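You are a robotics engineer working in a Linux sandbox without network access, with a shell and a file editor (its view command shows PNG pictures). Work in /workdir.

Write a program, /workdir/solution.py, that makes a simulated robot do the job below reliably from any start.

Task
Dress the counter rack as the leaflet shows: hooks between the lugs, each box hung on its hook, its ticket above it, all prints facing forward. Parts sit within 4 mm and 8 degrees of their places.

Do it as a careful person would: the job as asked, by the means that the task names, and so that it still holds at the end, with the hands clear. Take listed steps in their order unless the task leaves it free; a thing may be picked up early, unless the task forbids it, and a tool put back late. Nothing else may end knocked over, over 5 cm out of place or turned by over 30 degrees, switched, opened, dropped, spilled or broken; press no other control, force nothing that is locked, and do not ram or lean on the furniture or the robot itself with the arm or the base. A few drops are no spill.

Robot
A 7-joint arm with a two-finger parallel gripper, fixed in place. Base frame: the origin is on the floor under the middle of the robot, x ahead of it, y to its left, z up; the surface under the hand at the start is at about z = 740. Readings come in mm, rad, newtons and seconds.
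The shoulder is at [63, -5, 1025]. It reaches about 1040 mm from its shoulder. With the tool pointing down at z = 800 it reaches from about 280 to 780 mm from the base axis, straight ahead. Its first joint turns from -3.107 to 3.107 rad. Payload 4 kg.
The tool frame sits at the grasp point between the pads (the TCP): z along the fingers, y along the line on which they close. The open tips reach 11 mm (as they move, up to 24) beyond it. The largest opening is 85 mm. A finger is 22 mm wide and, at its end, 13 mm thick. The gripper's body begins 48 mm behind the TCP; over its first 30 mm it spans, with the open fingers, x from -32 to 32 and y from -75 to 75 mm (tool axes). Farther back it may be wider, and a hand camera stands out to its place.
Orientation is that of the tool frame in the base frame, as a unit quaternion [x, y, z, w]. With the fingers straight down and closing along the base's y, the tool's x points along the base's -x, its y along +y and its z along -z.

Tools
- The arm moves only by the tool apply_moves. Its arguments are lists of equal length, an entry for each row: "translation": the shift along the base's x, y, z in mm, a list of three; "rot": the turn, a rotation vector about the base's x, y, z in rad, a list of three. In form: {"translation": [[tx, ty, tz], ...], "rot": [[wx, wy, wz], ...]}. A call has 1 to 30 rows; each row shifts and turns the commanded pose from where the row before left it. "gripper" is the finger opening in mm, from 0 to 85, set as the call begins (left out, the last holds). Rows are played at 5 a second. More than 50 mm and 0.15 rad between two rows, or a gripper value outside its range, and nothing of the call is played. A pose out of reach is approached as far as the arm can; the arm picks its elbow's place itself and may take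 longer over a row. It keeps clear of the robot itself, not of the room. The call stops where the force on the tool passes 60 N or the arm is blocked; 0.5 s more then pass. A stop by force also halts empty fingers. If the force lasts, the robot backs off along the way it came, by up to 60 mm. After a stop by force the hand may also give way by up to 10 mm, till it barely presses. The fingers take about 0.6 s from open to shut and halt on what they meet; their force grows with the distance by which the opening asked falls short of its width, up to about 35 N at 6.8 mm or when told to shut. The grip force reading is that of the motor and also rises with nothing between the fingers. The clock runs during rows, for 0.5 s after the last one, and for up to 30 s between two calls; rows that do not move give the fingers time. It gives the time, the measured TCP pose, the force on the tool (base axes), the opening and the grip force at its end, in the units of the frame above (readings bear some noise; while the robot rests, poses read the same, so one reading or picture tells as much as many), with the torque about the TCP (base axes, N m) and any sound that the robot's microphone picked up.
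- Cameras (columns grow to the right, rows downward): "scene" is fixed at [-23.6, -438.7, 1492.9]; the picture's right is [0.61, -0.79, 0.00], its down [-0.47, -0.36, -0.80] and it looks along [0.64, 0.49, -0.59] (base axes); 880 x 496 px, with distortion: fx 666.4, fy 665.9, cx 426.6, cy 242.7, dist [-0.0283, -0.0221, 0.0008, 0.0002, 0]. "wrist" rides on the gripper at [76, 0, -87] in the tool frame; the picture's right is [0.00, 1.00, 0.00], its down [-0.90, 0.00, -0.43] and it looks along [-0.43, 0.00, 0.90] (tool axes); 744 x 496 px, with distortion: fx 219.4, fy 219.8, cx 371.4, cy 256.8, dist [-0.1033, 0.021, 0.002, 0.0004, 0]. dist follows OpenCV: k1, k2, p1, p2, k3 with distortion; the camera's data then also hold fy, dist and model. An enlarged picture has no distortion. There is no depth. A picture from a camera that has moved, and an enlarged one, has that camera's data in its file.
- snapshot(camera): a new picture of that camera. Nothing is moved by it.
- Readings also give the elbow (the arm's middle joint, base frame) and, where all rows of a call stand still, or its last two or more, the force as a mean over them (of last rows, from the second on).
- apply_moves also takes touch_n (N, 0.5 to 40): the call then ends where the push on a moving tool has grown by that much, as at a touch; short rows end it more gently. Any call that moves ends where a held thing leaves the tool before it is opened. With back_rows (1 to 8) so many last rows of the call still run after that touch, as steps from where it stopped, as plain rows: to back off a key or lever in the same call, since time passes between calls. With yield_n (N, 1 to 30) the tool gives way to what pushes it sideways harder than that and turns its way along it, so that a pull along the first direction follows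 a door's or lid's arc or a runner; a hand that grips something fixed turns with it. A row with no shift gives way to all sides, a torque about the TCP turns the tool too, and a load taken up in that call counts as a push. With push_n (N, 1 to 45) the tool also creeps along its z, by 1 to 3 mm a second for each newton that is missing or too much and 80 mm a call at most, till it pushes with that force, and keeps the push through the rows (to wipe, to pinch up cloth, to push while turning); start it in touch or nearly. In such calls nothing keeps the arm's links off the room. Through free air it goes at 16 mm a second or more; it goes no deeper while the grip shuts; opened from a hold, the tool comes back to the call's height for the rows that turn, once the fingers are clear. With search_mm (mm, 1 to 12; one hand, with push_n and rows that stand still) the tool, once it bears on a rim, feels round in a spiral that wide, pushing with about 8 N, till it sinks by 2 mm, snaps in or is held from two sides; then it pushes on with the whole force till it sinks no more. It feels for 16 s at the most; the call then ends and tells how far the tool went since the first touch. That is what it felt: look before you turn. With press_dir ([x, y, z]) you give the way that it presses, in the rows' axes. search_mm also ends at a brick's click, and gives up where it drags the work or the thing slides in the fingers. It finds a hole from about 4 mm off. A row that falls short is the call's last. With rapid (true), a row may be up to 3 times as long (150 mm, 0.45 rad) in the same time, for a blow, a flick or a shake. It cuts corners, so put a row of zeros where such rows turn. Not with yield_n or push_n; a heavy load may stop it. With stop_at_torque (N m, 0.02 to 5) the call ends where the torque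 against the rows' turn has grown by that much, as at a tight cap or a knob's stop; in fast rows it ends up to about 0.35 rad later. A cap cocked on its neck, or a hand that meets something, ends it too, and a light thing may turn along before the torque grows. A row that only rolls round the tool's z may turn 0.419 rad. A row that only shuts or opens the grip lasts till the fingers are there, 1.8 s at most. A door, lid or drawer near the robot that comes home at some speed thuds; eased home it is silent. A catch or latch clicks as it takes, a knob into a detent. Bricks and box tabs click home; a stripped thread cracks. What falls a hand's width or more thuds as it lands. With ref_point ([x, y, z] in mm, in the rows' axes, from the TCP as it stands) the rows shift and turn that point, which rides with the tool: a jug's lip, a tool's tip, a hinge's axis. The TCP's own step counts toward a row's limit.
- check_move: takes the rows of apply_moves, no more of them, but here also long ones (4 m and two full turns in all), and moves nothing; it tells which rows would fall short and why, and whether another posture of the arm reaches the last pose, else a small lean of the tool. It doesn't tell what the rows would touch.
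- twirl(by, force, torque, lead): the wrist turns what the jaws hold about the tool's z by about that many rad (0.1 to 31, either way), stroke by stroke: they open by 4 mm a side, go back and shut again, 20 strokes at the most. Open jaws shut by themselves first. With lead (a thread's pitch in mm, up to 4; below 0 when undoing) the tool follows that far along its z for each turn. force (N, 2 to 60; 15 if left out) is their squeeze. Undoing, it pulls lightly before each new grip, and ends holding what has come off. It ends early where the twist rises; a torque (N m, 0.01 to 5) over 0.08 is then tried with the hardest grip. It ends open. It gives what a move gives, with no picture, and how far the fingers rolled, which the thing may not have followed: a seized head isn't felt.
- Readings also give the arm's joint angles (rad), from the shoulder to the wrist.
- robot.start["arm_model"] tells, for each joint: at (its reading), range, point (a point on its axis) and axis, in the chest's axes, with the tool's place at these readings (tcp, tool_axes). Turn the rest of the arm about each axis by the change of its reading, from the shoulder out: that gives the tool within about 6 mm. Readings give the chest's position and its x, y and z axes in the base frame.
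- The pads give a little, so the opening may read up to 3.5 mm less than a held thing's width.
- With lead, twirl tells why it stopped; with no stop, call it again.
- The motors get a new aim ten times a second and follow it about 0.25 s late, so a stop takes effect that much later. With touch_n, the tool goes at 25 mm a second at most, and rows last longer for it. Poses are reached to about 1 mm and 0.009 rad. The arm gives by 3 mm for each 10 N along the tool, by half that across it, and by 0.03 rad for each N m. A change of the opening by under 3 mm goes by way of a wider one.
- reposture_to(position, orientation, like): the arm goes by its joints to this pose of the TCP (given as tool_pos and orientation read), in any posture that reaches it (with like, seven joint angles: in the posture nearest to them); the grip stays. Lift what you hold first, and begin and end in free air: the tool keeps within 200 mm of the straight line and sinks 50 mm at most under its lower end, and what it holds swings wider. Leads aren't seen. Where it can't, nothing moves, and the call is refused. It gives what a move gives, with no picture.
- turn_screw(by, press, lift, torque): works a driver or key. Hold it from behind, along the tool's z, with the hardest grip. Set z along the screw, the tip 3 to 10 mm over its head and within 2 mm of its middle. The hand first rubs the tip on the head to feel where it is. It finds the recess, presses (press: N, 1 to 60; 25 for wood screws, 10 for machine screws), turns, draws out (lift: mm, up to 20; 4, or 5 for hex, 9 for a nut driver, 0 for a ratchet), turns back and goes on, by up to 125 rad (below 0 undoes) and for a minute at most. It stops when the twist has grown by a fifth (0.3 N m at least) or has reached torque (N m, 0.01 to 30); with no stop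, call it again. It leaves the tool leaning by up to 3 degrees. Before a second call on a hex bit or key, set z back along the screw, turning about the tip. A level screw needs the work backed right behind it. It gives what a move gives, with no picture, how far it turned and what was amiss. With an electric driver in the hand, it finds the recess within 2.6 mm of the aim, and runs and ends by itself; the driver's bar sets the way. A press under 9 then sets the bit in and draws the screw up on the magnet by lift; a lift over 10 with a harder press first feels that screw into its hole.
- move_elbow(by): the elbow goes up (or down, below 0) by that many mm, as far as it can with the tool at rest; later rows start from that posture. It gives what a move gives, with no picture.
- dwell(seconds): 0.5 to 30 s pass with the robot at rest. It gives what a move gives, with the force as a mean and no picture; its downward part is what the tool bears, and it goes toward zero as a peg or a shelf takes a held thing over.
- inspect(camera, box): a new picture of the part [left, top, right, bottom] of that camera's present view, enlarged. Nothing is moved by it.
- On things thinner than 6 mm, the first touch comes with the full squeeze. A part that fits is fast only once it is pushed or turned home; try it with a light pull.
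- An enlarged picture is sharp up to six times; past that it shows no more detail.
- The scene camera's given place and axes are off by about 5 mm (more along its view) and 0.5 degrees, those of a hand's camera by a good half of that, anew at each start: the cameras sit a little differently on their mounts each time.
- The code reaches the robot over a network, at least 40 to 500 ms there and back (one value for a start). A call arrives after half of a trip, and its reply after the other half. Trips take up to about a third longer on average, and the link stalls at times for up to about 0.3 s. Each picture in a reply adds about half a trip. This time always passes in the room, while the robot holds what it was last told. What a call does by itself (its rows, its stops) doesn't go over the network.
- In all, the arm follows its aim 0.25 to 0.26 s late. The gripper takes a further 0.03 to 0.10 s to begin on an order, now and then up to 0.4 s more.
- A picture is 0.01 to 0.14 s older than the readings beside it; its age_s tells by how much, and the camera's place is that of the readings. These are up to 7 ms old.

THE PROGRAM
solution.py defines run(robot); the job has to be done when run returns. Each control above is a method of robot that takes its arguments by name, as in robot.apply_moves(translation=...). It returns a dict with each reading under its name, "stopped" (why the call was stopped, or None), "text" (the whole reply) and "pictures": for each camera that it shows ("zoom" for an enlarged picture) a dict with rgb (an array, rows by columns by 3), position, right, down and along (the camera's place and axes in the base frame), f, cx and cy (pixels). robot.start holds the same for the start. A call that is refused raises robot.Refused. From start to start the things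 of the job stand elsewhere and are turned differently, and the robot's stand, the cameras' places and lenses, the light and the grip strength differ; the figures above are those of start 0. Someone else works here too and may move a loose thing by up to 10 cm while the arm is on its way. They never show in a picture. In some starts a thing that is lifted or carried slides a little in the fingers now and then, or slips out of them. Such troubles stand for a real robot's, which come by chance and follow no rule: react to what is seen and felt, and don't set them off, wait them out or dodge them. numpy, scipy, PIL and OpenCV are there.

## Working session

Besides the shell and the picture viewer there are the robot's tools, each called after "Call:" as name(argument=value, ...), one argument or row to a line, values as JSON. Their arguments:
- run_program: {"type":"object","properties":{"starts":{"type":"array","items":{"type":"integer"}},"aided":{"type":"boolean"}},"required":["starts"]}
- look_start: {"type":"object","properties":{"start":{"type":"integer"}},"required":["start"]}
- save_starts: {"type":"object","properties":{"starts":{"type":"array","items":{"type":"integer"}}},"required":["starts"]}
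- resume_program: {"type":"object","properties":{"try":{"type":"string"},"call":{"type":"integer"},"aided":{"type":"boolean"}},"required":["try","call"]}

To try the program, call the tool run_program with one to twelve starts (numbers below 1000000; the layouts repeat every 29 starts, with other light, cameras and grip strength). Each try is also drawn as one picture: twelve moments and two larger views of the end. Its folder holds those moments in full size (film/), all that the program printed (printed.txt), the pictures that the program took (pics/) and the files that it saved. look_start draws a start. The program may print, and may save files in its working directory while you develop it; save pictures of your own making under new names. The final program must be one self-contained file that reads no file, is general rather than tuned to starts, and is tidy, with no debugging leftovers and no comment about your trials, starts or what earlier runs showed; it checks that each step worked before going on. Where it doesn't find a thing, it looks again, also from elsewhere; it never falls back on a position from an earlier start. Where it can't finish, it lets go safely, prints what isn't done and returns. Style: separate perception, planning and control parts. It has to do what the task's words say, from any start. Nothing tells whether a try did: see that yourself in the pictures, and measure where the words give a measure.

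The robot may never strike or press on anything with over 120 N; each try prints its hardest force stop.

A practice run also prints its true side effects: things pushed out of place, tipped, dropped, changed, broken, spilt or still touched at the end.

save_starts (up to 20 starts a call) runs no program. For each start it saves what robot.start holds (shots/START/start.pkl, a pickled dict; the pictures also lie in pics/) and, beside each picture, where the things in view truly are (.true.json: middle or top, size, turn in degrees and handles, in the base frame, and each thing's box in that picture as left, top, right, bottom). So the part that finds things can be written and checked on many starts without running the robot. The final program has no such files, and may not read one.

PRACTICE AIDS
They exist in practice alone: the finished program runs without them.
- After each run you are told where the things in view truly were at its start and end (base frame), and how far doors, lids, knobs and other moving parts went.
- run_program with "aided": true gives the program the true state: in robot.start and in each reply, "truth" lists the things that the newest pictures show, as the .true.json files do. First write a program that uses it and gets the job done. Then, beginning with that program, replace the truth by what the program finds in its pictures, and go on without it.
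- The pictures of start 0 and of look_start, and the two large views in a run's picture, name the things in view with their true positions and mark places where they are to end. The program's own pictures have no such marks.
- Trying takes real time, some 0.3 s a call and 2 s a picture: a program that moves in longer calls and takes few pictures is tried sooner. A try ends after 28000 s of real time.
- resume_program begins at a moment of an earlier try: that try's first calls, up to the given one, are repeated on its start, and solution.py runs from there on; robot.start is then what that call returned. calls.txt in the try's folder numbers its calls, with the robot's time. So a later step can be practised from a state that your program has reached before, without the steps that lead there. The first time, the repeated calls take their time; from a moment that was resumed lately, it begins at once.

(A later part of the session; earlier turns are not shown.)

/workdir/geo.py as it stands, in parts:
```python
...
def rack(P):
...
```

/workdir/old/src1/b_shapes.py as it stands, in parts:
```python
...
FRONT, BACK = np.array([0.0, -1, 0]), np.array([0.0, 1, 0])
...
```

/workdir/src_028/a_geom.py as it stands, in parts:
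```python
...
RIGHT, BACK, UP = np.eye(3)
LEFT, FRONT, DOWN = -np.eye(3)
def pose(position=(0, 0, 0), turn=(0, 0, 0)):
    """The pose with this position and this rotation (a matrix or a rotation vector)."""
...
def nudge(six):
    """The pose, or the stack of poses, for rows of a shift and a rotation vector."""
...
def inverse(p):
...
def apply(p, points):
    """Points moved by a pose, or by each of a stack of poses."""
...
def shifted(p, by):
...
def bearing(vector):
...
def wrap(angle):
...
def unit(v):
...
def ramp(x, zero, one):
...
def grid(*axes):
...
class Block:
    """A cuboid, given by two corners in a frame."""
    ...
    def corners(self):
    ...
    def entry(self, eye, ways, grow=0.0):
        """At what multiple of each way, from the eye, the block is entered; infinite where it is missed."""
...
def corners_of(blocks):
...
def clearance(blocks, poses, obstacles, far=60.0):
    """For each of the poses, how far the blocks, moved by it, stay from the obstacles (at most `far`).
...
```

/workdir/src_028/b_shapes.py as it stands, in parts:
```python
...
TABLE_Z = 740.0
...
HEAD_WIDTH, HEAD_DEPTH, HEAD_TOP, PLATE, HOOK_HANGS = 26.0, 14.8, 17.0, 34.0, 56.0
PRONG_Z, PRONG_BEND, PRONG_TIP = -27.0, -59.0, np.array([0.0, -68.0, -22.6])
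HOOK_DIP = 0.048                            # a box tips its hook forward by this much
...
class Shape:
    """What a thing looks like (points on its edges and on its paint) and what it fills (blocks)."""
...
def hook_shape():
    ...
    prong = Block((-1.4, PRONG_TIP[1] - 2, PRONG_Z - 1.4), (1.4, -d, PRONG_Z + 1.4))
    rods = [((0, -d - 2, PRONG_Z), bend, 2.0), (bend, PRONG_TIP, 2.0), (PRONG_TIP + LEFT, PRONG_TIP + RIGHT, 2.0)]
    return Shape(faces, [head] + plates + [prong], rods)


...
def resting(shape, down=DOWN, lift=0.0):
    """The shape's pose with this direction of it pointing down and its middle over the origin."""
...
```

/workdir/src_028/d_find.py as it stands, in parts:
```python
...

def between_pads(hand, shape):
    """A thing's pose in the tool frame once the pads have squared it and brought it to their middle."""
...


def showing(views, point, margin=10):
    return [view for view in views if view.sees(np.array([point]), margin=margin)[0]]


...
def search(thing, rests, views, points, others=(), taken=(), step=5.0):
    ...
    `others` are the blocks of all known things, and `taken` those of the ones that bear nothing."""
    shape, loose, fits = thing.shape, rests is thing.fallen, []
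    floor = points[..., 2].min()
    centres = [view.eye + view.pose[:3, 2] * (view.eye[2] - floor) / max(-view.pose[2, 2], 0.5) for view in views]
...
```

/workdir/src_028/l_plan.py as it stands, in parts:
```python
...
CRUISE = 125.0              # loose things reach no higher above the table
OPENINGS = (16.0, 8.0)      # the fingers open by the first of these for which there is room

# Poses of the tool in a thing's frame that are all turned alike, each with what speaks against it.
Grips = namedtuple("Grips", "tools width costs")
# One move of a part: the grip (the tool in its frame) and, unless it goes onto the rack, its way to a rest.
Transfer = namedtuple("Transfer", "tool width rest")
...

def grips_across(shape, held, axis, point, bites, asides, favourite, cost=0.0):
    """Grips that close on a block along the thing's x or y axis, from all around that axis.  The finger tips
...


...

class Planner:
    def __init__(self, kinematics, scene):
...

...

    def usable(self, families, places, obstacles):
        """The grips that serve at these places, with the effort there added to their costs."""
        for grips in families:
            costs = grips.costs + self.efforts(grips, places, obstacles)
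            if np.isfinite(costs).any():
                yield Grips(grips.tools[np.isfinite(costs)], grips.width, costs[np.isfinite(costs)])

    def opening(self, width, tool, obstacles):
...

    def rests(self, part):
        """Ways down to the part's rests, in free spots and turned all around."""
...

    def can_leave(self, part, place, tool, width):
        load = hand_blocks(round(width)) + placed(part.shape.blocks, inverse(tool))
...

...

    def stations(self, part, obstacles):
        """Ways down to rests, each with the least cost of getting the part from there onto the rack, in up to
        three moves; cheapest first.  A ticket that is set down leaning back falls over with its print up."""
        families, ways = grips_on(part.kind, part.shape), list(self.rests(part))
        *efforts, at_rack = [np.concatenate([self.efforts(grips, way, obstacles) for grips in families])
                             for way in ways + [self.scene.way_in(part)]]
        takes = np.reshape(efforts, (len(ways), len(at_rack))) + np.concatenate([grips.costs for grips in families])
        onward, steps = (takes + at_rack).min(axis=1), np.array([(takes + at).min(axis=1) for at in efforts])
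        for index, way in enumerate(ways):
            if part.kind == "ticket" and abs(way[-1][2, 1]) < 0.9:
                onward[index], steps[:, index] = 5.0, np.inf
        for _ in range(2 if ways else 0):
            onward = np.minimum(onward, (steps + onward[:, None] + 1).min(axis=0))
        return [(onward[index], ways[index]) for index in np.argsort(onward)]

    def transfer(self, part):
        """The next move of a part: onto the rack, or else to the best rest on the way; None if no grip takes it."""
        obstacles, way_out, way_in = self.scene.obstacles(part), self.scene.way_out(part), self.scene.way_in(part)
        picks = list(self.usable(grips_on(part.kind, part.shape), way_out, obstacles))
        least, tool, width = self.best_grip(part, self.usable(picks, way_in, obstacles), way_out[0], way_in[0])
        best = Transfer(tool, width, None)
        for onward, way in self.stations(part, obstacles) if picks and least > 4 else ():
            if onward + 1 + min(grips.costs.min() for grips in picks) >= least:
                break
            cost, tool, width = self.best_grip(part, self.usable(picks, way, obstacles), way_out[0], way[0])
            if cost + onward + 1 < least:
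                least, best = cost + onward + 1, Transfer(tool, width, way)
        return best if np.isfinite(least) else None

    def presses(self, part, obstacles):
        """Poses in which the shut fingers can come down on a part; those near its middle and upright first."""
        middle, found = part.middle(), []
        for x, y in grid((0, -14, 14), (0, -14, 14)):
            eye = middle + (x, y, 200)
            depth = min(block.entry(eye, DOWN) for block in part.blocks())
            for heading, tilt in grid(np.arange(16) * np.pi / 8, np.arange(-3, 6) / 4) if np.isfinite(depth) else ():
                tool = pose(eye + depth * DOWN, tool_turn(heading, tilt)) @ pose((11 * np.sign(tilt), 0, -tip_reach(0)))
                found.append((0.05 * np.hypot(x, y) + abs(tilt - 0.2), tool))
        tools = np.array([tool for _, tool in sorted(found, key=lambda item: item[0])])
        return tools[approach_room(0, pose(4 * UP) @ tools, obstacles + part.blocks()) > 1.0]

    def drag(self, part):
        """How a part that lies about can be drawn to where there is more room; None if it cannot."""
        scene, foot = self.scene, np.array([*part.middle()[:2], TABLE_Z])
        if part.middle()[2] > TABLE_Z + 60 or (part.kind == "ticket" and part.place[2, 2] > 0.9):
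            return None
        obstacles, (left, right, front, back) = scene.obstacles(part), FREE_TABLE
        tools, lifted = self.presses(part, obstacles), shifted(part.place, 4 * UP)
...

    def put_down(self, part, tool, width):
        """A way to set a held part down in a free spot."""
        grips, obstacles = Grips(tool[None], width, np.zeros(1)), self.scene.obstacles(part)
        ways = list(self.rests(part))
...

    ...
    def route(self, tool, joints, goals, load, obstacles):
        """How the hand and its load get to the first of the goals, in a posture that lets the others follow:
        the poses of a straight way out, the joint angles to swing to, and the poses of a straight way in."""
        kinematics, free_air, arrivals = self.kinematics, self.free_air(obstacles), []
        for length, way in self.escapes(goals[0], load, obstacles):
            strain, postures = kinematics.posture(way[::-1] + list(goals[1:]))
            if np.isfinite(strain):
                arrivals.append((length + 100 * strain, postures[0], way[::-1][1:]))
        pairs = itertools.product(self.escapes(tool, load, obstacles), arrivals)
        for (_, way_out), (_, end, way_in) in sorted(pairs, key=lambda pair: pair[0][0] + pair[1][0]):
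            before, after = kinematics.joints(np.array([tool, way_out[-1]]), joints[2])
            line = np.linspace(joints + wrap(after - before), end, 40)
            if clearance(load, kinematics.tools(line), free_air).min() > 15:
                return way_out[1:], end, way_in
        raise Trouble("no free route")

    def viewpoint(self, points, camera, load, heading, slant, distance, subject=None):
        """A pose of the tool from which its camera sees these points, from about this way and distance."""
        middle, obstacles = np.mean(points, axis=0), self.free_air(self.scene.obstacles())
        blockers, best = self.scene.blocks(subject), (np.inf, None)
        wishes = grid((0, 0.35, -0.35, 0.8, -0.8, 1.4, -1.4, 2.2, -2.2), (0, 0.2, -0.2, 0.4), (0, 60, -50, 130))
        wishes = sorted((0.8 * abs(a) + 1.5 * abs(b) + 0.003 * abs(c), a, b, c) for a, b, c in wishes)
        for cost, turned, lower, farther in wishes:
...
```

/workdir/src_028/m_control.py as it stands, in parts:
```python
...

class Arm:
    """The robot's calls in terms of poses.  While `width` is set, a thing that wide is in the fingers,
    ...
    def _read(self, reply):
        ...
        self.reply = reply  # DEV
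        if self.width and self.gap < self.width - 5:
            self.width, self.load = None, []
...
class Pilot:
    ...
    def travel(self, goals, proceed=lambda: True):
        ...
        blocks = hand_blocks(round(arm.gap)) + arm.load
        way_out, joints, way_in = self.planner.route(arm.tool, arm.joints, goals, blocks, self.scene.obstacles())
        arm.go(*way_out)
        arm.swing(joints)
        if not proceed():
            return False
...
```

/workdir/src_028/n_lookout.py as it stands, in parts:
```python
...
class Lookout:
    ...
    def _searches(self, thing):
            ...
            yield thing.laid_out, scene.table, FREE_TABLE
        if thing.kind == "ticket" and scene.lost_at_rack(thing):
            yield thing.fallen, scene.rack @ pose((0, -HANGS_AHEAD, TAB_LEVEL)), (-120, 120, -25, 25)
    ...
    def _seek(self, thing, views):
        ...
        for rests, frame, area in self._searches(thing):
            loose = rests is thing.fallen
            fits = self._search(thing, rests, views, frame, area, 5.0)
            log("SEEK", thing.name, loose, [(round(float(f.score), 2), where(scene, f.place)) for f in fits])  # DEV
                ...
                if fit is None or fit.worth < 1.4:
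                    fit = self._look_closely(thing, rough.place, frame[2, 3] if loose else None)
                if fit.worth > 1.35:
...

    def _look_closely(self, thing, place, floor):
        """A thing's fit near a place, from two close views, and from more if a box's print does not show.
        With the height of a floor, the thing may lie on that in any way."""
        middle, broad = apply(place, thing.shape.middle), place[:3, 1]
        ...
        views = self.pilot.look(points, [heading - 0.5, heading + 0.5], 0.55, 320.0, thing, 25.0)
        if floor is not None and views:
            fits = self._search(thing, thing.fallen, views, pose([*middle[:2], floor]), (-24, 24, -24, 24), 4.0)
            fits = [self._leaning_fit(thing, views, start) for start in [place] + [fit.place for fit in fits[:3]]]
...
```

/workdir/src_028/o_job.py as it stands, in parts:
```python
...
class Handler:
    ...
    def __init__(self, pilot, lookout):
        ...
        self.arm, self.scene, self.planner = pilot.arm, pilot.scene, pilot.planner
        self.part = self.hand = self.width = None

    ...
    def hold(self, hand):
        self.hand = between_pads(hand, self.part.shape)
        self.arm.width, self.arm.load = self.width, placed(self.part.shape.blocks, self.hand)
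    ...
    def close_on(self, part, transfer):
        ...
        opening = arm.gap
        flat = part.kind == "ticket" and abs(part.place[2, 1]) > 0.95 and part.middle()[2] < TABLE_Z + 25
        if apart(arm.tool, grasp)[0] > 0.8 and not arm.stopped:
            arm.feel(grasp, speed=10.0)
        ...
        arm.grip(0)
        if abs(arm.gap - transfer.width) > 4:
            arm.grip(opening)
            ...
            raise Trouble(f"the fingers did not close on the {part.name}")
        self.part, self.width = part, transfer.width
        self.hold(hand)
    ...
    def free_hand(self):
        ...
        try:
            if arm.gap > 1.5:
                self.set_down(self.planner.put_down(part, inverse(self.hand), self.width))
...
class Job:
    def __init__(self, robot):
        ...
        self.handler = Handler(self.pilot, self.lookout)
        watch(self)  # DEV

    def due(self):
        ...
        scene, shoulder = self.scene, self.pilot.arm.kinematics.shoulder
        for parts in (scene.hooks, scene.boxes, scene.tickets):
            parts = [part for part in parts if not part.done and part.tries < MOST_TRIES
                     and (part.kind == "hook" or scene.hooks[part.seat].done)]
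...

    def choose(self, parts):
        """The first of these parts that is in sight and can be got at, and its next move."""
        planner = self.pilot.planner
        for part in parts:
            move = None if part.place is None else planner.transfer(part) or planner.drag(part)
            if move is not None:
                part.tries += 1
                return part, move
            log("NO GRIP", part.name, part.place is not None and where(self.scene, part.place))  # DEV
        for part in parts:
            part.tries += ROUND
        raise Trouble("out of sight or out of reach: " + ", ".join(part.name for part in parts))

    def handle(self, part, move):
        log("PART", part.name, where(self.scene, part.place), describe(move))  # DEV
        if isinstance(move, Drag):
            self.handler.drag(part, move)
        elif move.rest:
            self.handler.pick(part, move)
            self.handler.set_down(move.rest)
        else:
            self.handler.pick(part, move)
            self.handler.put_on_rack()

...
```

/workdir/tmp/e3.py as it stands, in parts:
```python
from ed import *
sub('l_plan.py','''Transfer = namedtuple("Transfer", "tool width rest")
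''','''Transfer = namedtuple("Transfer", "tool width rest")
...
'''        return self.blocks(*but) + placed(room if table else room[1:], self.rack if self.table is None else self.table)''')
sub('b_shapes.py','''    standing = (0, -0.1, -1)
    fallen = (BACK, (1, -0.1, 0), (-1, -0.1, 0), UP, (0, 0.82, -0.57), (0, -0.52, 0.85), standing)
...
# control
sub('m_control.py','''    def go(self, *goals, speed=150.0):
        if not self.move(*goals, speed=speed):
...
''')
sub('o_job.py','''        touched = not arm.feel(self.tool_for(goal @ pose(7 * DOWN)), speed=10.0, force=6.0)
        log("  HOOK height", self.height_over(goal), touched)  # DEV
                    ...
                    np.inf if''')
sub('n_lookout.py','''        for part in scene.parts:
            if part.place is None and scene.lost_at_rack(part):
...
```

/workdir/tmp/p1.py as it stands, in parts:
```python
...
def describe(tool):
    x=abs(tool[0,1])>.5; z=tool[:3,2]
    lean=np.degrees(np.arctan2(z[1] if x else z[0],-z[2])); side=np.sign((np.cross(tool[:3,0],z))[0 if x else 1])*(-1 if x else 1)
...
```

View /workdir/tmp/m.jpg

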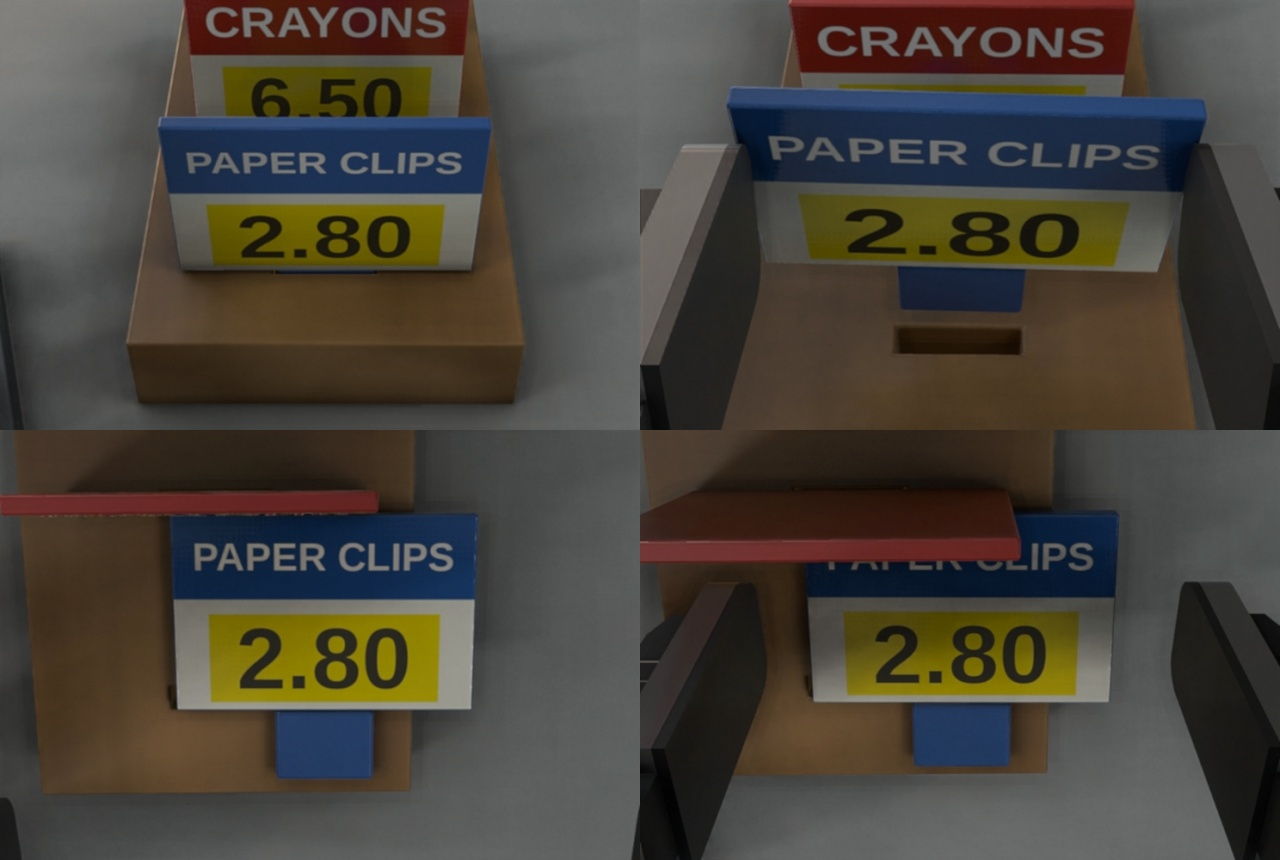

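```bash
cd /workdir; for r in runs/01[3-9]* runs/02[0-4]* runs/02[78]*; do [ -f $r/log.txt ] && grep -q "LOST\|^DROP" $r/log.txt && { echo "== $r"; grep "^PART\|^NO GRIP\|LOST\|^DROP" $r/log.txt | grep -A1 "LOST\|^DROP" | grep -v "^--" | sed 's/ miss.*//; s/ tip .*//; s/^ *//' | cut -c1-100 | paste -sd' ' | sed 's/ LOST/\nLOST/g; s/ DROP/\nDROP/g' | cut -c1-190; }; done 2>/dev/null | grep -v "^DROP[^P]*$" | head -90; cat tmp/x4.py tmp/x4a.py
```

```text
== runs/013_start10
DROPPED display hook [-120.92  -41.39   47.02] -49.0 90 [26.0, 78.0, 51.0]
DROPPED crayon box [-154.09 -131.22    9.02] 51.0 90 [54.0, 18.0, 114.0]
DROPPED hook ticket [235.42   4.12   1.02] 108.0 90 [54.0, 3.0, 50.0]
DROPPED display hook [-183.87  -25.17   39.02] -49.0 90 [26.0, 78.0, 51.0]
DROPPED chalk box [ 64.35 -53.98  19.02] -45.0 90 [50.0, 22.0, 106.0]
DROPPED hook ticket [  83.52 -170.64    4.02] -91.0 90 [54.0, 3.0, 50.0]
DROPPED display hook [  -7.7  -164.35   13.02] 45.0 90 [26.0, 78.0, 51.0]
DROPPED paper clip box [ -18.95 -244.96   14.02] 13.0 101 [52.0, 22.0, 88.0]
DROPPED hook ticket [  80.68 -145.19    1.02] -68.0 90 [54.0, 3.0, 50.0]
== runs/013_start11
DROPPED display hook [-135.66  -36.3    47.07] -75.0 90 [26.0, 78.0, 51.0]
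DROPPED crayon box [ -2.66 -59.3   17.07] -113.0 90 [54.0, 18.0, 114.0]
DROPPED hook ticket [ 224.34 -172.29    1.07] -133.0 90 [54.0, 3.0, 50.0]
DROPPED display hook [-294.67  -27.31   13.07] 53.0 90 [26.0, 78.0, 51.0]
DROPPED chalk box [  1.34 -80.3   41.07] -14.0 95 [50.0, 22.0, 106.0]
DROPPED hook ticket [  55.34 -116.29   28.07] -68.0 76 [54.0, 3.0, 50.0]
DROPPED display hook [ 69.34 -61.29  21.07] 96.0 90 [26.0, 78.0, 51.0]
DROPPED paper clip box [ -61.66 -135.3    20.07] -92.0 78 [52.0, 22.0, 88.0]
DROPPED hook ticket [217.34 -61.29  19.07] -93.0 90 [54.0, 3.0, 50.0]
== runs/013_start9
DROPPED display hook [-128.96  -32.91   47.03] -46.0 90 [26.0, 78.0, 51.0]
DROPPED crayon box [ 11.74 -47.94  17.03] -60.0 90 [54.0, 18.0, 114.0]
DROPPED hook ticket [228.92  30.25  19.03] 75.0 90 [54.0, 3.0, 50.0]
DROPPED display hook [-179.09   23.02   13.03] -124.0 90 [26.0, 78.0, 51.0]
DROPPED chalk box [ 45.62 -87.59  31.03] -3.0 72 [50.0, 22.0, 106.0]
DROPPED hook ticket [235.11 -99.16   1.03] 60.0 90 [54.0, 3.0, 50.0]
DROPPED display hook [ -47.13 -178.68   39.03] 46.0 90 [26.0, 78.0, 51.0]
DROPPED paper clip box [ -76.12 -175.11   59.03] -29.0 5 [52.0, 22.0, 88.0]
DROPPED hook ticket [ 217.33 -179.04    1.03] -12.0 90 [54.0, 3.0, 50.0]
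== runs/014_start2
LOST t=1231.7 at [  -0.3 -220.2  189.6] PART blue ticket [ 89.  -2. 202.] yaw 0 down [ 0.01 -0.14 -0.99] x+23+
LOST t=1682.5 at [ -17.4 -220.1  273.3]
== runs/022_start27
LOST t=676.1 at [ 197.3 -106.5  191.2] PART red ticket [205. -70.  19.] yaw -5 down [-0. -1. -0.] x-45-
== runs/023_start0
LOST t=213.6 at [-274.5  -78.1  109.4] PART right hook [-272.  -78.   56.] yaw 4 down [ 0.01 -0.01 -1.  ] y+0+
LOST t=399.2 at [  95.5 -246.6  200.3] PART blue box [ 132. -160.   11.] yaw -9 down [-0.  1.  0.] x+68+
LOST t=782.0 at [286.4  37.  190.1] PART red ticket [292.  46.  25.] yaw -27 down [-0.09  0.89 -0.44] x+79+
== runs/023_start21
LOST t=124.5 at [-136.7 -212.8  219.9] PART middle hook [-132. -204.   56.] yaw -27 down [-0.01 -0.02 -1.  ] x+23+
DROP blue box [  93. -140.   77.] yaw 29 down [ 0.01  0.   -1.  ] PART blue ticket [ 210. -129.   19.] yaw -22 down [ 0.   -0.06 -1.  ] x+23+
LOST t=653.0 at [-89.4  -9.4 264.6] PART green ticket [238. -62.  18.] yaw -22 down [ 0.   -0.06 -1.  ] x+23+
== runs/023_start6
LOST t=162.2 at [-76.  -35.9 237.9] PART middle hook [-250. -142.   56.] yaw 1 down [ 0.   -0.02 -1.  ] y+0+
LOST t=478.1 at [  1.6 -85.5 138.5] PART blue box [ -35. -157.   62.] yaw -139 down [-0. -0. -1.] y-11-
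LOST t=668.9 at [-277.3    2.6  206.4] PART green box [  -7. -179.   11.] yaw -8 down [ 0. -1.  0.] x-79-
LOST t=963.7 at [-278.    -3.5  260.5] PART blue box [-279.   -1.   62.] yaw 46 down [-0. -0. -1.] x+23+
LOST t=1085.3 at [ 259.  -107.2  191. ] PART blue ticket [ 257. -101.   19.] yaw 9 down [ 0.    0.1  -0.99] x+23+
== runs/023_start9
LOST t=202.6 at [-134.4  -63.1  240. ] PART middle hook [-211. -160.   56.] yaw -2 down [ 0.01 -0.02 -1.  ] y-11-
LOST t=648.5 at [ 90.3  -6.6 313.5] PART green ticket [284.  94.  18.] yaw -25 down [ 0.01 -0.04 -1.  ] x+23+
== runs/024_start14
LOST t=243.6 at [ 91.  -17.9 270.2] NO GRIP right hook [150. -20.  20.] yaw -48 down [ 1.    0.01 -0.02]
LOST t=713.8 at [  -0.9 -104.8  213.7] NO GRIP green box [-110. -101.   25.] yaw -18 down [-1. -0. -0.]
== runs/024_start17
LOST t=269.2 at [ 87.4  -0.5 267.8] PART right hook [ 122. -125.   12.] yaw 2 down [1. 0. 0.] y+79-
LOST t=672.9 at [ -69.6 -132.8  231. ] PART blue box [ -12. -153.   62.] yaw 32 down [ 0. -0. -1.] x+23+
DROP blue ticket [250. -49.  42.] yaw -11 down [-0.   -0.07 -1.  ] PART red ticket [258. -12.  19.] yaw -11 down [-0.    0.05 -1.  ] x+23+
== runs/024_start21
LOST t=133.0 at [-136.2 -213.2  219.2] PART middle hook [-126. -209.   56.] yaw -27 down [-0.01 -0.02 -1.  ] x+23+
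DROP blue box [  94. -141.   77.] yaw 29 down [-0. -0. -1.] PART green box [  1. -39. 139.] yaw 0 down [-0.    0.01 -1.  ] x+23+
LOST t=1327.4 at [-82.6 -44.1 313.3] NO GRIP red ticket [ -75. -118.    1.] yaw 69 down [ 0. -1.  0.]
== runs/024_start24
LOST t=347.5 at [ 92.  -17.9 268.5] PART right hook [ 93. -20.  42.] yaw 0 down [-0.   -0.08 -1.  ] x+34+
LOST t=632.9 at [  85.3 -219.2  199.9] PART blue box [  86. -214.   62.] yaw 8 down [-0. -0. -1.] x+11+
DROP blue box [  87. -216.   77.] yaw 9 down [ 0. -0. -1.] PART green box [  33. -155.   80.] yaw -155 down [-0. -0. -1.] x+11+
LOST t=803.2 at [  32.9 -151.1  219.2] PART green box [  31. -153.   80.] yaw -155 down [-0. -0. -1.] x+11+
LOST t=1201.6 at [  6.8 -41.6 312.3] PART green ticket [-107. -207.    1.] yaw 49 down [ 0. -1. -0.] x-90-
LOST t=1374.0 at [ -92.9 -218.5  121.7] PART green ticket [-132. -219.    1.] yaw 45 down [ 0. -1. -0.] x-90-
LOST t=1526.2 at [ -16.3 -197.    26.6] NO GRIP green ticket False
LOST t=1830.6 at [  15.9 -152.1  192.8] NO GRIP green ticket [  5. -43.  10.] yaw 67 down [0. 1. 0.]
== runs/024_start28
LOST t=334.5 at [-33.3 -53.4 237.3] PART middle hook [-174. -150.   56.] yaw -16 down [ 0.01 -0.02 -1.  ] y+0+
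LOST t=732.6 at [  -8.7 -181.9  228.6] PART green box [ -10. -303.   11.] yaw 7 down [ 0. -1.  0.] x-90-
LOST t=1119.9 at [-91.4  -9.2 269.8] PART red ticket [-89. -61. 160.] yaw -176 down [ 0.01 -0.96 -0.28] x-90-
== runs/024_start9
LOST t=306.1 at [-132.6  -62.5  240.8] PART middle hook [-211. -160.   56.] yaw -1 down [ 0.01 -0.02 -1.  ] y-11-
LOST t=792.1 at [ 90.9  -5.9 314. ] PART green ticket [284.  92.  17.] yaw -25 down [ 0.01 -0.02 -1.  ] x+23+
== runs/027_start32
LOST t=583.7 at [  85.7 -125.4  226.1] PART red box [ 159. -137.   88.] yaw -10 down [-0.  0. -1.] x+11+
== runs/028_start37
LOST t=706.3 at [208.6 -20.3 220.4] PART blue ticket [232.  -5.  20.] yaw -18 down [-0.  1.  0.] x+101+
LOST t=1243.6 at [ 241.7 -202.5  180.9] PART blue ticket [ 220. -183.    1.] yaw -135 down [ 0.  1. -0.] x+90+
LOST t=1438.0 at [ 268.5 -142.7  214.3] PART blue ticket [ 218. -164.    1.] yaw -119 down [ 0. -1.  0.] x-135+
LOST t=2300.8 at [ 251.2 -214.8   36.8] NO GRIP blue ticket False
LOST t=2908.8 at [ 254.1 -214.1   66.1]
== runs/028_start42
LOST t=371.5 at [ 89.5  -0.1 269.4] NO GRIP right hook False
# development only: let parts fall at random moments to exercise the recovery
import random
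_plain_call = Arm._call
PLAN = {}
def _dropping_call(self, control, **a):
    _plain_call(self, control, **a)
    H = JOB[0] and JOB[0].handler
    if H and self.width and H.part and H.part.name in PLAN and control != 'dwell' and 'touch_n' not in a:
        PLAN[H.part.name] -= 1
        if PLAN[H.part.name] <= 0:
            del PLAN[H.part.name]
            log('DROP', H.part.name, where(JOB[0].scene, self.tool @ H.hand))
            z = np.zeros((4, 3)).tolist()
            self.robot.apply_moves(translation=z, rot=z, gripper=self.width + 4)
            self._read(self.robot.apply_moves(translation=z, rot=z, gripper=0.0))
Arm._call = _dropping_call
_plain_run = run
def run(robot):
    dice = random.Random(str(robot.start['tool_pos']) + SALT)
    for names, n in zip((['left hook', 'middle hook', 'right hook'], [c + ' box' for c in ORDER], [c + ' ticket' for c in ORDER]), DROPS):
        for name in dice.sample(names, n): PLAN[name] = dice.choice([1, 2, 2, 3, 3, 4])
    _plain_run(robot)
SALT='a'; DROPS=(1,1,1)
```

```bash
cd /workdir; cat tmp/b1.py; cat tmp/g4.py
```

```text
# how often a fallen part can be neither gripped nor dragged
import sys; sys.path.insert(0,'/workdir')
from tmp.p1 import *
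import tmp.p1 as p1
R=pickle.load(open('tmp/racks.pkl','rb'))
def where(S, place):
    p = inverse(S.rack) @ place
    return f"{p[:3,3].round(0)} yaw {np.degrees(bearing(p[:3,0])):.0f} down {-p[2,:3].round(2)}"
def case(kind,seed):
    rng=np.random.default_rng(seed); s=int(rng.integers(29))
    T=sum([json.load(open(f))['things'] for f in glob.glob(f'shots/{s}/pics/*.true.json')],[])
    S=truth_scene(R[s],T); P=Planner(K,S); k='hook box ticket'.split().index(kind)
    group=S.parts[3*k:3*k+3]; order=rng.permutation(3); n=rng.integers(3)
    for p in S.parts[:3*k]+[group[i] for i in order[:n]]: p.place=S.goal(p); p.done=True
    part=group[order[n]]; part.place=None; others=S.obstacles(part,table=False)
    while True:
        xy=(rng.uniform(-230,230),rng.uniform(-160,70))
        pt=ground(S.rack,(xy[0],xy[0],xy[1],xy[1]),1.0,S.blocks(part))[0,0]
        place=pose(pt,rng.uniform(0,6.28)*UP)@part.halfway[rng.integers(2 if kind=='ticket' else len(part.halfway))]
        if clearance(part.shape.blocks,shifted(place,1*UP)[None],others)[0]>0: break
    part.place=place
    return s,S,P,part
if __name__=='__main__':
  for kind in sys.argv[1].split(','):
    res=[]; t0=time.time()
    for seed in range(int(sys.argv[2])):
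        s,S,P,part=case(kind,seed); obs=S.obstacles(part); wo=S.way_out(part)
        if np.isfinite(P.best_grip(part,P.usable(grips_on(kind,part.shape),wo,obs),wo[0])[0]): res.append('g')
        elif P.drag(part): res.append('d')
        else: res.append('-'); print('  ',seed,'layout',s,where(S,part.place),sum(p.done for p in S.parts),len(P.presses(part,obs)),flush=True)
    print(kind,{k:res.count(k) for k in 'gd-'},f'{time.time()-t0:.0f}s')
import sys; sys.path.insert(0,'/workdir')
from tmp.g2 import *
def plan(S,P,part):
    t0=time.time(); tr=P.transfer(part); t1=time.time()
    if tr: return describe(tr.tool)+(' REST '+where(S,tr.rest[-1]) if tr.rest else '')+f' {t1-t0:.0f}s'
    d=P.drag(part); R=S.rack[:3,:3].T
    return (f"DRAG by {(R @ d.shift).round()} z {R @ d.tool[:3, 2]} x {R @ d.tool[:3, 0]}" if d else 'NONE')+f' {t1-t0:.0f}s {time.time()-t1:.0f}s'
if __name__=='__main__':
  for run,n,start,name in [('024_start9',42,9,'left hook'),('024_start14',40,14,'right hook'),('024_start28',46,28,'right hook'),('024_start14',89,14,'green box'),('024_start21',130,21,'red ticket'),('024_start24',163,24,'green ticket'),('023_start9',60,9,'left hook'),('024_start28',205,28,'red ticket')]:
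    S,L,V,P=state(run,n,start); part=[p for p in S.parts if p.name==name][0]
    if part.place is None: print('none'); continue
    print(run,name,where(S,part.place),'->',plan(S,P,part),flush=True)
```

```bash
cd /workdir; cat > tmp/c1.py <<'E'
import glob,re,sys
for f in sorted(glob.glob('runs/02[278]*/log.txt')):
    held=False; out=[]; ys=[]
    for l in open(f):
        if l.startswith('PART'): name=l[5:9]; held=False
        m=re.match(r'\s+(move|swing|grip) t=(\S+) at \[([^\]]*)\]',l)
        if l.startswith('    held'): held=True
        if 'LOST' in l: held=False
        if m:
            x,y,z=map(float,m[3].split())
            if m[1]=='grip': held=False
            if held and (y<-235 or (y>25 and abs(x)<160)): out.append(f'{name}:{m[1][0]}({x:.0f},{y:.0f},{z:.0f})')
    print(f[5:-8],*out[:9])
E
python3 tmp/c1.py
```

```text
022_start1
022_start12
022_start13
022_start27 gree:s(23,45,265) gree:s(5,60,244)
022_start3 red :s(95,33,267)
022_start8
027_start32 red :s(95,32,270)
027_start33
027_start36
027_start59
028_start34
028_start35
028_start37
028_start38
028_start39 blue:m(-6,-257,201)
028_start40
028_start41
028_start42
028_start43
028_start44
028_start45 red :m(150,-258,227)
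028_start46
```

```bash
cd /workdir; cat > tmp/e2.py <<'E'
from tmp.ed import *
# ---- shapes
sub('b_shapes.py','PRONG_Z, PRONG_BEND, PRONG_TIP = -27.0, -59.0, np.array([0.0, -68.0, -22.6])',
 'PRONG_Z, PRONG_BEND, PRONG_TIP, PRONG_RADIUS = -27.0, -59.0, np.array([0.0, -68.0, -22.6]), 2.0')
sub('b_shapes.py','''    rods = [((0, -d - 2, PRONG_Z), bend, 2.0), (bend, PRONG_TIP, 2.0), (PRONG_TIP + LEFT, PRONG_TIP + RIGHT, 2.0)]
    return Shape(faces, [head] + plates + [prong], rods)''','''    rods = [((0, -d - 2, PRONG_Z), bend), (bend, PRONG_TIP), (PRONG_TIP + LEFT, PRONG_TIP + RIGHT)]
    return Shape(faces, [head] + plates + [prong], [(*ends, PRONG_RADIUS) for ends in rods])''')
# ---- find
cut('d_find.py','def between_pads','def showing','''def between_pads(hand, grip):
    """A thing's pose in the tool frame once the pads, closing as in this grip, have squared and centred it."""
    axis, pivot = hand[:3, :3] @ grip[:3, 1], apply(hand, grip[:3, 3])
    return pose(pivot * (1, 0, 1), np.cross(axis, BACK)) @ pose(-pivot) @ hand


''')
sub('d_find.py','''    shape, loose, fits = thing.shape, rests is thing.fallen, []
    floor = points[..., 2].min()''','''    shape, loose, fits = thing.shape, rests is not thing.laid_out, []
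    floor = points[..., 2].min()''')
# ---- planning
cut('l_plan.py','# Poses of the tool in a thing','# One move','''# Poses of the tool in a thing's frame that are all turned alike, each with what speaks against it and with
# its risk: a shallow grip may do for a move over the table, but is shunned at the rack.
Grips = namedtuple("Grips", "tools width costs risks")
''')
cut('l_plan.py','def grips_across','class Planner','''def grips_across(shape, held, axis, point, bites, asides, favourite, cost=0.0, least_risk=0.0):
    """Grips that close on a block along an axis of the thing, from all around that axis.  The finger tips reach
    beyond the point by the bites.  Wide, deep contact is best, and a lean near the favourite one."""
    width, flat = 2 * held.half[axis], [other for other in range(3) if other != axis]
    outline = held.corners()[Block.SIGNS[:, axis] > 0][[0, 1, 3, 2]][:, flat].astype(np.float32)
    pad = np.array([(-11, 0, 0), (11, 0, 0), (11, 0, -36), (-11, 0, -36)]) + tip_reach(width) * UP
    shifts = grid(asides, [0], np.subtract(bites, tip_reach(width)), [0], [0], [0])
    frame = pose(point, np.pi / 2 * np.array([UP, 0 * UP, RIGHT])[axis])
    for lean, side in itertools.product(np.arange(-15, 17) * np.pi / 16, (1, -1)):
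        tools = frame @ pose(turn=tool_turn((side < 0) * np.pi, side * lean)) @ nudge(shifts)
        areas, depths = np.zeros((2, len(tools)))
        for index, tool in enumerate(tools):
            areas[index], patch = cv2.intersectConvexConvex(outline, apply(tool, pad)[:, flat].astype(np.float32))
            if patch is not None:
                x, _, z = apply(inverse(tool), np.insert(patch.mean(axis=(0, 1)), axis, point[axis]))
                depths[index] = min(11 - abs(x), tip_reach(width) - z)
        good = areas > max(3, 0.04 * held.half[flat].prod() * 4 ** (held.half.min() > 2))
        good &= approach_room(width + OPENINGS[1], tools, shape.blocks) > 2
        good &= clearance(hand_blocks(round(width))[4:], tools, shape.blocks) > 2
        if good.any():
            risks = np.maximum(least_risk, ramp(depths[good], 6.0, 1.5))
            costs = 0.5 * abs(lean - favourite) + 0.5 * np.log(600 / areas[good]) + 0.02 * np.abs(shifts[good, 0])
            yield Grips(tools[good], width, cost + costs + risks + 0.25 * (side * lean < 0), risks)


@functools.lru_cache(maxsize=None)
def grips_on(kind, shape):
    first, lean = shape.blocks[0], np.pi / 8
    if kind == "hook":
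        clip = Block((-HEAD_WIDTH / 2, -HEAD_DEPTH / 2, -18), (HEAD_WIDTH / 2, HEAD_DEPTH / 2, HEAD_TOP))
        return [*grips_across(shape, clip, 1, (0, 0, 0), np.arange(-2, 15, 2), (-5, 0, 5), 0.0),
                *grips_across(shape, first, 0, shape.middle, np.arange(-4, 9), (-9, -6, -3, 0, 3, 6, 9), lean, 0.3)]
    if kind == "box":
        return [*grips_across(shape, first, 0, (0, 0, -22), np.arange(-4, 11, 2), (-4, 0, 4), lean),
                *grips_across(shape, first, 1, (0, 0, -25), np.arange(-4, 11, 4), (0,), 0.0, 0.5)]
    return list(grips_across(shape, first, 0, (0, 0, 20), np.arange(-12, 11.5, 0.5), (-6, 0, 6), lean))


@functools.lru_cache(maxsize=None)
def spare_grips_on(kind, shape):
    """Grips that only serve to fetch a part out of a tight spot: a hook by its prong, a box by its foot."""
    if kind == "hook":
        r = PRONG_RADIUS
        prong = Block((-r, PRONG_BEND, PRONG_Z - r), (r, -HEAD_DEPTH / 2, PRONG_Z + r))
        return [grips for axis, y in itertools.product((0, 2), (-28, -48))
                for grips in grips_across(shape, prong, axis, (0, y, PRONG_Z), (3, 5, 8), (-4, 0, 4), 0.0, 0.0, 1.0)]
    if kind == "box":
        body = shape.blocks[0]
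        return [grips for axis in (0, 1) for grips in grips_across(
            shape, body, axis, (0, 0, 14 - 2 * body.half[2]), np.arange(-4, 11, 2), (-6, 0, 6), 0.0, 0.0, 1.0)]
    return []


''')
sub('l_plan.py','''    def usable(self, families, places, obstacles):
        """The grips that serve at these places, with the effort there added to their costs."""
        for grips in families:
            costs = grips.costs + self.efforts(grips, places, obstacles)
            if np.isfinite(costs).any():
                yield Grips(grips.tools[np.isfinite(costs)], grips.width, costs[np.isfinite(costs)])
''','''    def usable(self, families, places, obstacles, caution=0.0):
        """The grips that serve at these places, with the effort there and their risks added to their costs."""
        for grips in families:
            costs = grips.costs + self.efforts(grips, places, obstacles) + caution * grips.risks
            if (good := np.isfinite(costs)).any():
                yield Grips(grips.tools[good], grips.width, costs[good], grips.risks[good])
''')
cut('l_plan.py','    def rests(self','    def can_leave','''    def corners(self, inset=12.0):
        """Poses over the corners of the low, flat things.  A ticket that lies there can be gripped deeply."""
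        slabs = [block for block in self.scene.blocks(*self.scene.parts) if block.corners()[:, 2].max() < TABLE_Z + 20]
        for slab, signs, turn in itertools.product(slabs, grid((-1, 1), (-1, 1), [1]), (-np.pi / 2, np.pi / 2)):
            yield slab.frame @ pose(signs * (slab.half - np.sqrt(0.5) * inset * (1 - UP)), (bearing(signs) + turn) * UP)

    def rests(self, part):
        """Ways down to the part's rests, in free spots and turned all around."""
        spots = [pose(spot, turn * UP) for spot in self.free_spots(part) for turn in np.arange(8) * np.pi / 4]
        places = [spot @ rest for spot in spots for rest in part.halfway]
        if part.kind == "ticket":
            places += [corner @ rest for corner in self.corners() for rest in part.fallen]
        for place in places:
            if clearance(part.shape.blocks, shifted(place, 15 * UP)[None], self.scene.blocks(part))[0] > 14:
                yield [shifted(place, 15 * UP), place]

''')
cut('l_plan.py','    def stations(self','    def presses','''    def stations(self, part, obstacles):
        """Ways down to rests, each with the least cost of getting the part from there onto the rack, in up to
        three moves; cheapest first.  A ticket that is set down leaning back falls over with its print up."""
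        families, ways = grips_on(part.kind, part.shape), list(self.rests(part))
        *efforts, at_rack = [np.concatenate([self.efforts(grips, way, obstacles) for grips in families])
                             for way in ways + [self.scene.way_in(part)]]
        costs, risks = np.hstack([(grips.costs, grips.risks) for grips in families])
        takes = np.reshape(efforts, (len(ways), len(at_rack))) + costs
        onward = (takes + at_rack + CAUTION * risks).min(axis=1)
        steps = np.array([(takes + effort).min(axis=1) for effort in efforts])
        for index, way in enumerate(ways):
            if part.kind == "ticket" and abs(way[-1][2, 1]) < 0.9:
                onward[index], steps[:, index] = 7.5, np.inf
        for _ in range(2 if ways else 0):
            onward = np.minimum(onward, (steps + onward[:, None] + 1).min(axis=0))
        return [(onward[index], ways[index]) for index in np.argsort(onward)]

    def picks(self, part):
        """The grips with which a part can be taken from where it is, and whether they are spare ones."""
        obstacles, way_out = self.scene.obstacles(part), self.scene.way_out(part)
        for spare, grips_of in enumerate((grips_on, spare_grips_on)):
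            picks = list(self.usable(grips_of(part.kind, part.shape), way_out, obstacles))
            if np.isfinite(self.best_grip(part, picks, way_out[0])[0]):
                return picks, bool(spare)
        return [], False

    def transfer(self, part, aside=False):
        """The next move of a part: onto the rack, unless it is only to be put aside, or else to the best rest
        on the way; None if no grip takes it."""
        obstacles, way_out, way_in = self.scene.obstacles(part), self.scene.way_out(part), self.scene.way_in(part)
        picks, spare = self.picks(part)
        direct = [] if aside or spare else self.usable(picks, way_in, obstacles, CAUTION)
        least, tool, width = self.best_grip(part, direct, way_out[0], way_in[0])
        best = Transfer(tool, width, None)
        for onward, way in self.stations(part, obstacles) if picks and least > 4 else ():
            if onward + 1 + min(grips.costs.min() for grips in picks) >= least:
                break
            cost, tool, width = self.best_grip(part, self.usable(picks, way, obstacles), way_out[0], way[0])
            if cost + onward + 1 < least:
                least, best = cost + onward + 1, Transfer(tool, width, way)
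        return best if np.isfinite(least) else None

    def in_the_way(self, part):
        """A part on the rack that has to come off before the hand can get at this one; None if that is no help."""
        scene = copy.copy(self.scene)
        bare = [hook for hook, box, ticket in zip(scene.hooks, scene.boxes, scene.tickets) if not box.done | ticket.done]
        others = [other for other in scene.boxes + bare if other.done and other.kind != "hook" or other.done]
        others.sort(key=lambda other: np.linalg.norm(other.middle() - part.middle()))
        for other in others:
            scene.things = [thing for thing in scene.things if thing is not other]
            without = Planner(self.kinematics, scene)
            if without.picks(part)[0] or without.drag(part):
                return others[0]
        return None

''')
sub('l_plan.py','''        others = [other for other in scene.boxes + bare if other.done and other.kind != "hook" or other.done]
''','''        others = [other for other in scene.boxes + bare if other.done]
''')
sub('l_plan.py','''OPENINGS = (16.0, 8.0)      # the fingers open by the first of these for which there is room
''','''OPENINGS = (16.0, 8.0)      # the fingers open by the first of these for which there is room
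CAUTION = 4.0               # the weight of a grip's risk at the rack
''')
cut('l_plan.py','    def presses','    def drag','''    def presses(self, part, obstacles):
        """Poses in which the shut fingers can come down on a part; those near its middle and upright first."""
        middle, found = part.middle(), []
        for x, y in grid((0, -11, 11, -22, 22), (0, -11, 11, -22, 22)):
            eye = middle + (x, y, 200)
            depth = part.blocks()[0].entry(eye, DOWN)
            if not np.isfinite(depth) or part.blocks()[0].entry(eye + 4 * unit(np.array([x, y, 0])), DOWN) > depth + 2:
                continue
            for heading, tilt, roll in grid(np.arange(16) * np.pi / 8, np.arange(-3, 6) / 4, (0, -np.pi / 2, np.pi / 2)):
                edge = pose((np.sign(tilt) * (13 if roll else 11), 0, -tip_reach(0)), roll * UP)
                if tilt > 0 or not roll:
                    found.append((0.05 * np.hypot(x, y) + abs(tilt - 0.2) + 0.3 * abs(roll),
                                  pose(eye + depth * DOWN, tool_turn(heading, tilt)) @ edge))
        tools = np.array([tool for _, tool in sorted(found, key=lambda item: item[0])]).reshape(-1, 4, 4)
        tools = tools[hand_room(0, pose(4 * UP) @ tools, obstacles) > 1.0]
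        return tools[approach_room(0, pose(4 * UP) @ tools, obstacles + part.blocks()) > 1.0]

''')
sub('l_plan.py','''        grips, obstacles = Grips(tool[None], width, np.zeros(1)), self.scene.obstacles(part)''',
'''        grips, obstacles = Grips(tool[None], width, np.zeros(1), np.zeros(1)), self.scene.obstacles(part)''')
cut('l_plan.py','''        """How the hand and its load get''','    def viewpoint','''        """How the hand and its load get to the first of the goals, in a posture that lets the others follow:
        the poses of a straight way out, the postures to swing through, and the poses of a straight way in.
        Where a swing would dip, the shoulder is raised halfway."""
        kinematics, free_air, arrivals = self.kinematics, self.free_air(obstacles), []
        for length, way in self.escapes(goals[0], load, obstacles):
            strain, postures = kinematics.posture(way[::-1] + list(goals[1:]))
            if np.isfinite(strain):
                arrivals.append((length + 100 * strain, postures[0], way[::-1][1:]))
        pairs = itertools.product(self.escapes(tool, load, obstacles), arrivals)
        pairs = sorted(pairs, key=lambda pair: pair[0][0] + pair[1][0])
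        for lift, ((_, way_out), (_, end, way_in)) in itertools.product((0.0, 0.2, 0.4, 0.6), pairs):
            before, after = kinematics.joints(np.array([tool, way_out[-1]]), joints[2])
            start = joints + wrap(after - before)
            via = (start + end) / 2 - lift * np.eye(7)[1]
            line = np.vstack([np.linspace(start, via, 20), np.linspace(via, end, 20)])
            if clearance(load, kinematics.tools(line), free_air).min() > 15:
                if not lift or np.isfinite(kinematics.strain(via[None])[0]):
                    return way_out[1:], [via, end] if lift else [end], way_in
        raise Trouble("no free route")

''')
# ---- control
sub('m_control.py','''        way_out, joints, way_in = self''','''        way_out, postures, way_in = self''')
sub('m_control.py','''        arm.swing(joints)
''','''        for joints in postures:
            arm.swing(joints)
''')
sub('m_control.py','if self.width and self.gap < self.width - 5:','if self.width and self.gap < max(self.width - 5, SHUT):')
sub('m_control.py','''class Arm:''','''SHUT = 1.5                  # fingers that are no wider apart hold nothing


class Arm:''')
sub('n_lookout.py','''        if thing.kind == "ticket" and scene.lost_at_rack(thing):''','''        if thing.kind == "hook" and thing.last_seen is not None:
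            yield [resting(HOOK, lift=-PLATE)], scene.seat(1), (-135, 135, 0, 0)
        if thing.kind == "ticket" and scene.lost_at_rack(thing):''')
sub('n_lookout.py','''            loose = rests is thing.fallen
''','''            loose = rests is not thing.laid_out
''')
sub('n_lookout.py','''fit = self._look_closely(thing, rough.place, frame[2, 3] if loose else None)''','''fit = self._look_closely(thing, rough.place, rests if loose else [], frame[2, 3])''')
sub('n_lookout.py','''    def _look_closely(self, thing, place, floor):
        """A thing's fit near a place, from two close views, and from more if a box's print does not show.
        With the height of a floor, the thing may lie on that in any way."""''','''    def _look_closely(self, thing, place, rests, floor):
        """A thing's fit near a place, from two close views, and from more if a box's print does not show.
        The thing may also lie there in any of these rests, on a floor of this height."""''')
sub('n_lookout.py','''        if floor is not None and views:
            fits = self._search(thing, thing.fallen, views,''','''        if rests and views:
            fits = self._search(thing, rests, views,''')
sub('o_job.py','self.part = self.hand = self.width = None','self.part = self.hand = self.grip = self.width = None')
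sub('o_job.py','between_pads(hand, self.part.shape)','between_pads(hand, self.grip)')
sub('o_job.py','self.part, self.width = part, transfer.width','self.part, self.grip, self.width = part, transfer.tool, transfer.width')
sub('o_job.py','''        flat = part.kind == "ticket" and abs(part.place[2, 1]) > 0.95 and part.middle()[2] < TABLE_Z + 25
''','''        tips = apply(grasp, corners_of(hand_blocks(round(transfer.width))[:2]))[:, 2].min()
        flat = part.kind == "ticket" and abs(part.place[2, 1]) > 0.95 and tips + 3 > part.middle()[2] < TABLE_Z + 25
''')
sub('o_job.py','if abs(arm.gap - transfer.width) > 4:','if abs(arm.gap - transfer.width) > 4 or arm.gap < SHUT:')
s=open('/workdir/src/o_job.py').read().replace('arm.gap > 1.5','arm.gap > SHUT'); open('/workdir/src/o_job.py','w').write(s)
sub('o_job.py','''        watch(self)  # DEV
''','''        self.stuck = None       # a part for whose sake others are taken off the rack
        watch(self)  # DEV
''')
sub('o_job.py','''        for parts in (scene.hooks, scene.boxes, scene.tickets):
            parts = [part''','''        for parts in ([self.stuck] if self.stuck else [], scene.hooks, scene.boxes, scene.tickets):
            parts = [part''')
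cut('o_job.py','    def choose(self','    def handle','''    def choose(self, parts):
        """The first of these parts that is in sight and can be got at, and its next move.
        If there is none, what is in the way of one is put aside."""
        planner, in_sight = self.pilot.planner, [part for part in parts if part.place is not None]
        for part in in_sight:
            if move := planner.transfer(part, aside=part is self.stuck) or planner.drag(part):
                part.tries += 1
                return part, move
            log("NO GRIP", part.name, where(self.scene, part.place))  # DEV
        for part in in_sight:
            if (other := planner.in_the_way(part)) and (move := planner.transfer(other, aside=True)):
                self.stuck, part.tries = part, part.tries + 1
                return other, move
        for part in parts:
            part.tries += ROUND
        raise Trouble("out of sight or out of reach: " + ", ".join(part.name for part in parts))

''')
sub('o_job.py','''            self.handler.set_down(move.rest)
''','''            self.handler.set_down(move.rest)
            if part is self.stuck:
                self.stuck = None
''')
E
python3 -m tmp.e2 && python3 build.py && sed -i "s/    x=abs(tool\[0,1\])>.5; z=tool\[:3,2\]/    if abs(tool[2,1])>.5: return 'z'+str(tool[:3,2].round(1))\n    x=abs(tool[0,1])>.5; z=tool[:3,2]/" tmp/p1.py && (python3 -m tmp.p1 "range(0,29,2)" > tmp/o1.txt 2>&1 & python3 -m tmp.p1 "range(1,29,2)" > tmp/o2.txt 2>&1; wait; cat tmp/o1.txt tmp/o2.txt)
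```

```text
2120 lines
hook 102 5054 4.1s
box 88 1188 1.2s
ticket 64 7340 3.1s
0 y+0+ y+0+ y+0- x+23+ x+0+R x+11+ x+23+ x+23+ x+23+ 89s
2 y+0+ y+0+ y+0+ x+11+ x+11+ x+11- x+23+ x+23+ x+23+ 31s
4 y-34- y-23- y-11- x+11+ x+23+ x+23+ x+23+ x+23+ x+23+ 35s
6 y+0+ y+0+ y+11+ x+23+ x+23+ x+11+ x+23+ x+23+ x+23+ 34s
Traceback (most recent call last):
  File "/workdir/tmp/p1.py", line 37, in <module>
    tr=P.transfer(p); row.append(describe(tr.tool)+('R' if tr.rest else ''))
                                          ^^^^^^^
AttributeError: 'NoneType' object has no attribute 'tool'
hook 102 5054 4.1s
box 88 1188 1.2s
ticket 64 7340 2.9s
1 y+0+ y+11+ y+23+ x+23+ x+23+ x+23+ x+23+ x+23+ x+23+ 37s
3 y+0+ y+0+ y+0+ x+11+ x+11+ x+23+ x+23+ x+23+ x+23+ 31s
5 y+0+ y+0+ y+0- x+23+ x+23+ x+23+ x+23+ x+23+ x+23+ 29s
7 y-11- y+0- y+0- x+11+ x+11+ x+11+ x+23+ x+23+ x+23+ 34s
9 y-11- y-11- y+0+ x+11+ x+23+ x+11+ x+23+ x+23+ x+11+ 35s
11 y+0+ y+0+ y+0+ x+23+ x+23+ x+11+ x+23+ x+34+ x+23+ 35s
13 y+0+ y+0+ y+0+ x+11+ x+11+ x+11+ x+23+ x+23+ x+23+ 35s
15 y+0+ y+0+ y+0+ x+23+ x+23+ x+23+ x+23+ x+23+ x+23+ 34s
17 y-23- y-11- y+0+ x+11+ x+23+ x+23+ x+23+ x+23+ x+23+ 31s
19 y+0+ y+0+ y+0+ x+23+ x+11+ x+11+ x+23+ x+23+ x+23+ 35s
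21 x+34+ x+23+ x+23+ x+23+ x+23+ x+23+ x+34+ x+34+ x+45+ 33s
23 y-11- y+0+ y+0+ x+23+ x+23+ x+11+ x+23+ x+23+ x+23+ 34s
25 y+0+ y+0+ y+11+ x+11+ x+23+ x+11+ x+23+ x+23+ x+23+ 33s
27 x+23+ x+11+ x+11+ x+23+ x+23+ x+11+ x+23+ x+23+ x+23+ 31s
```

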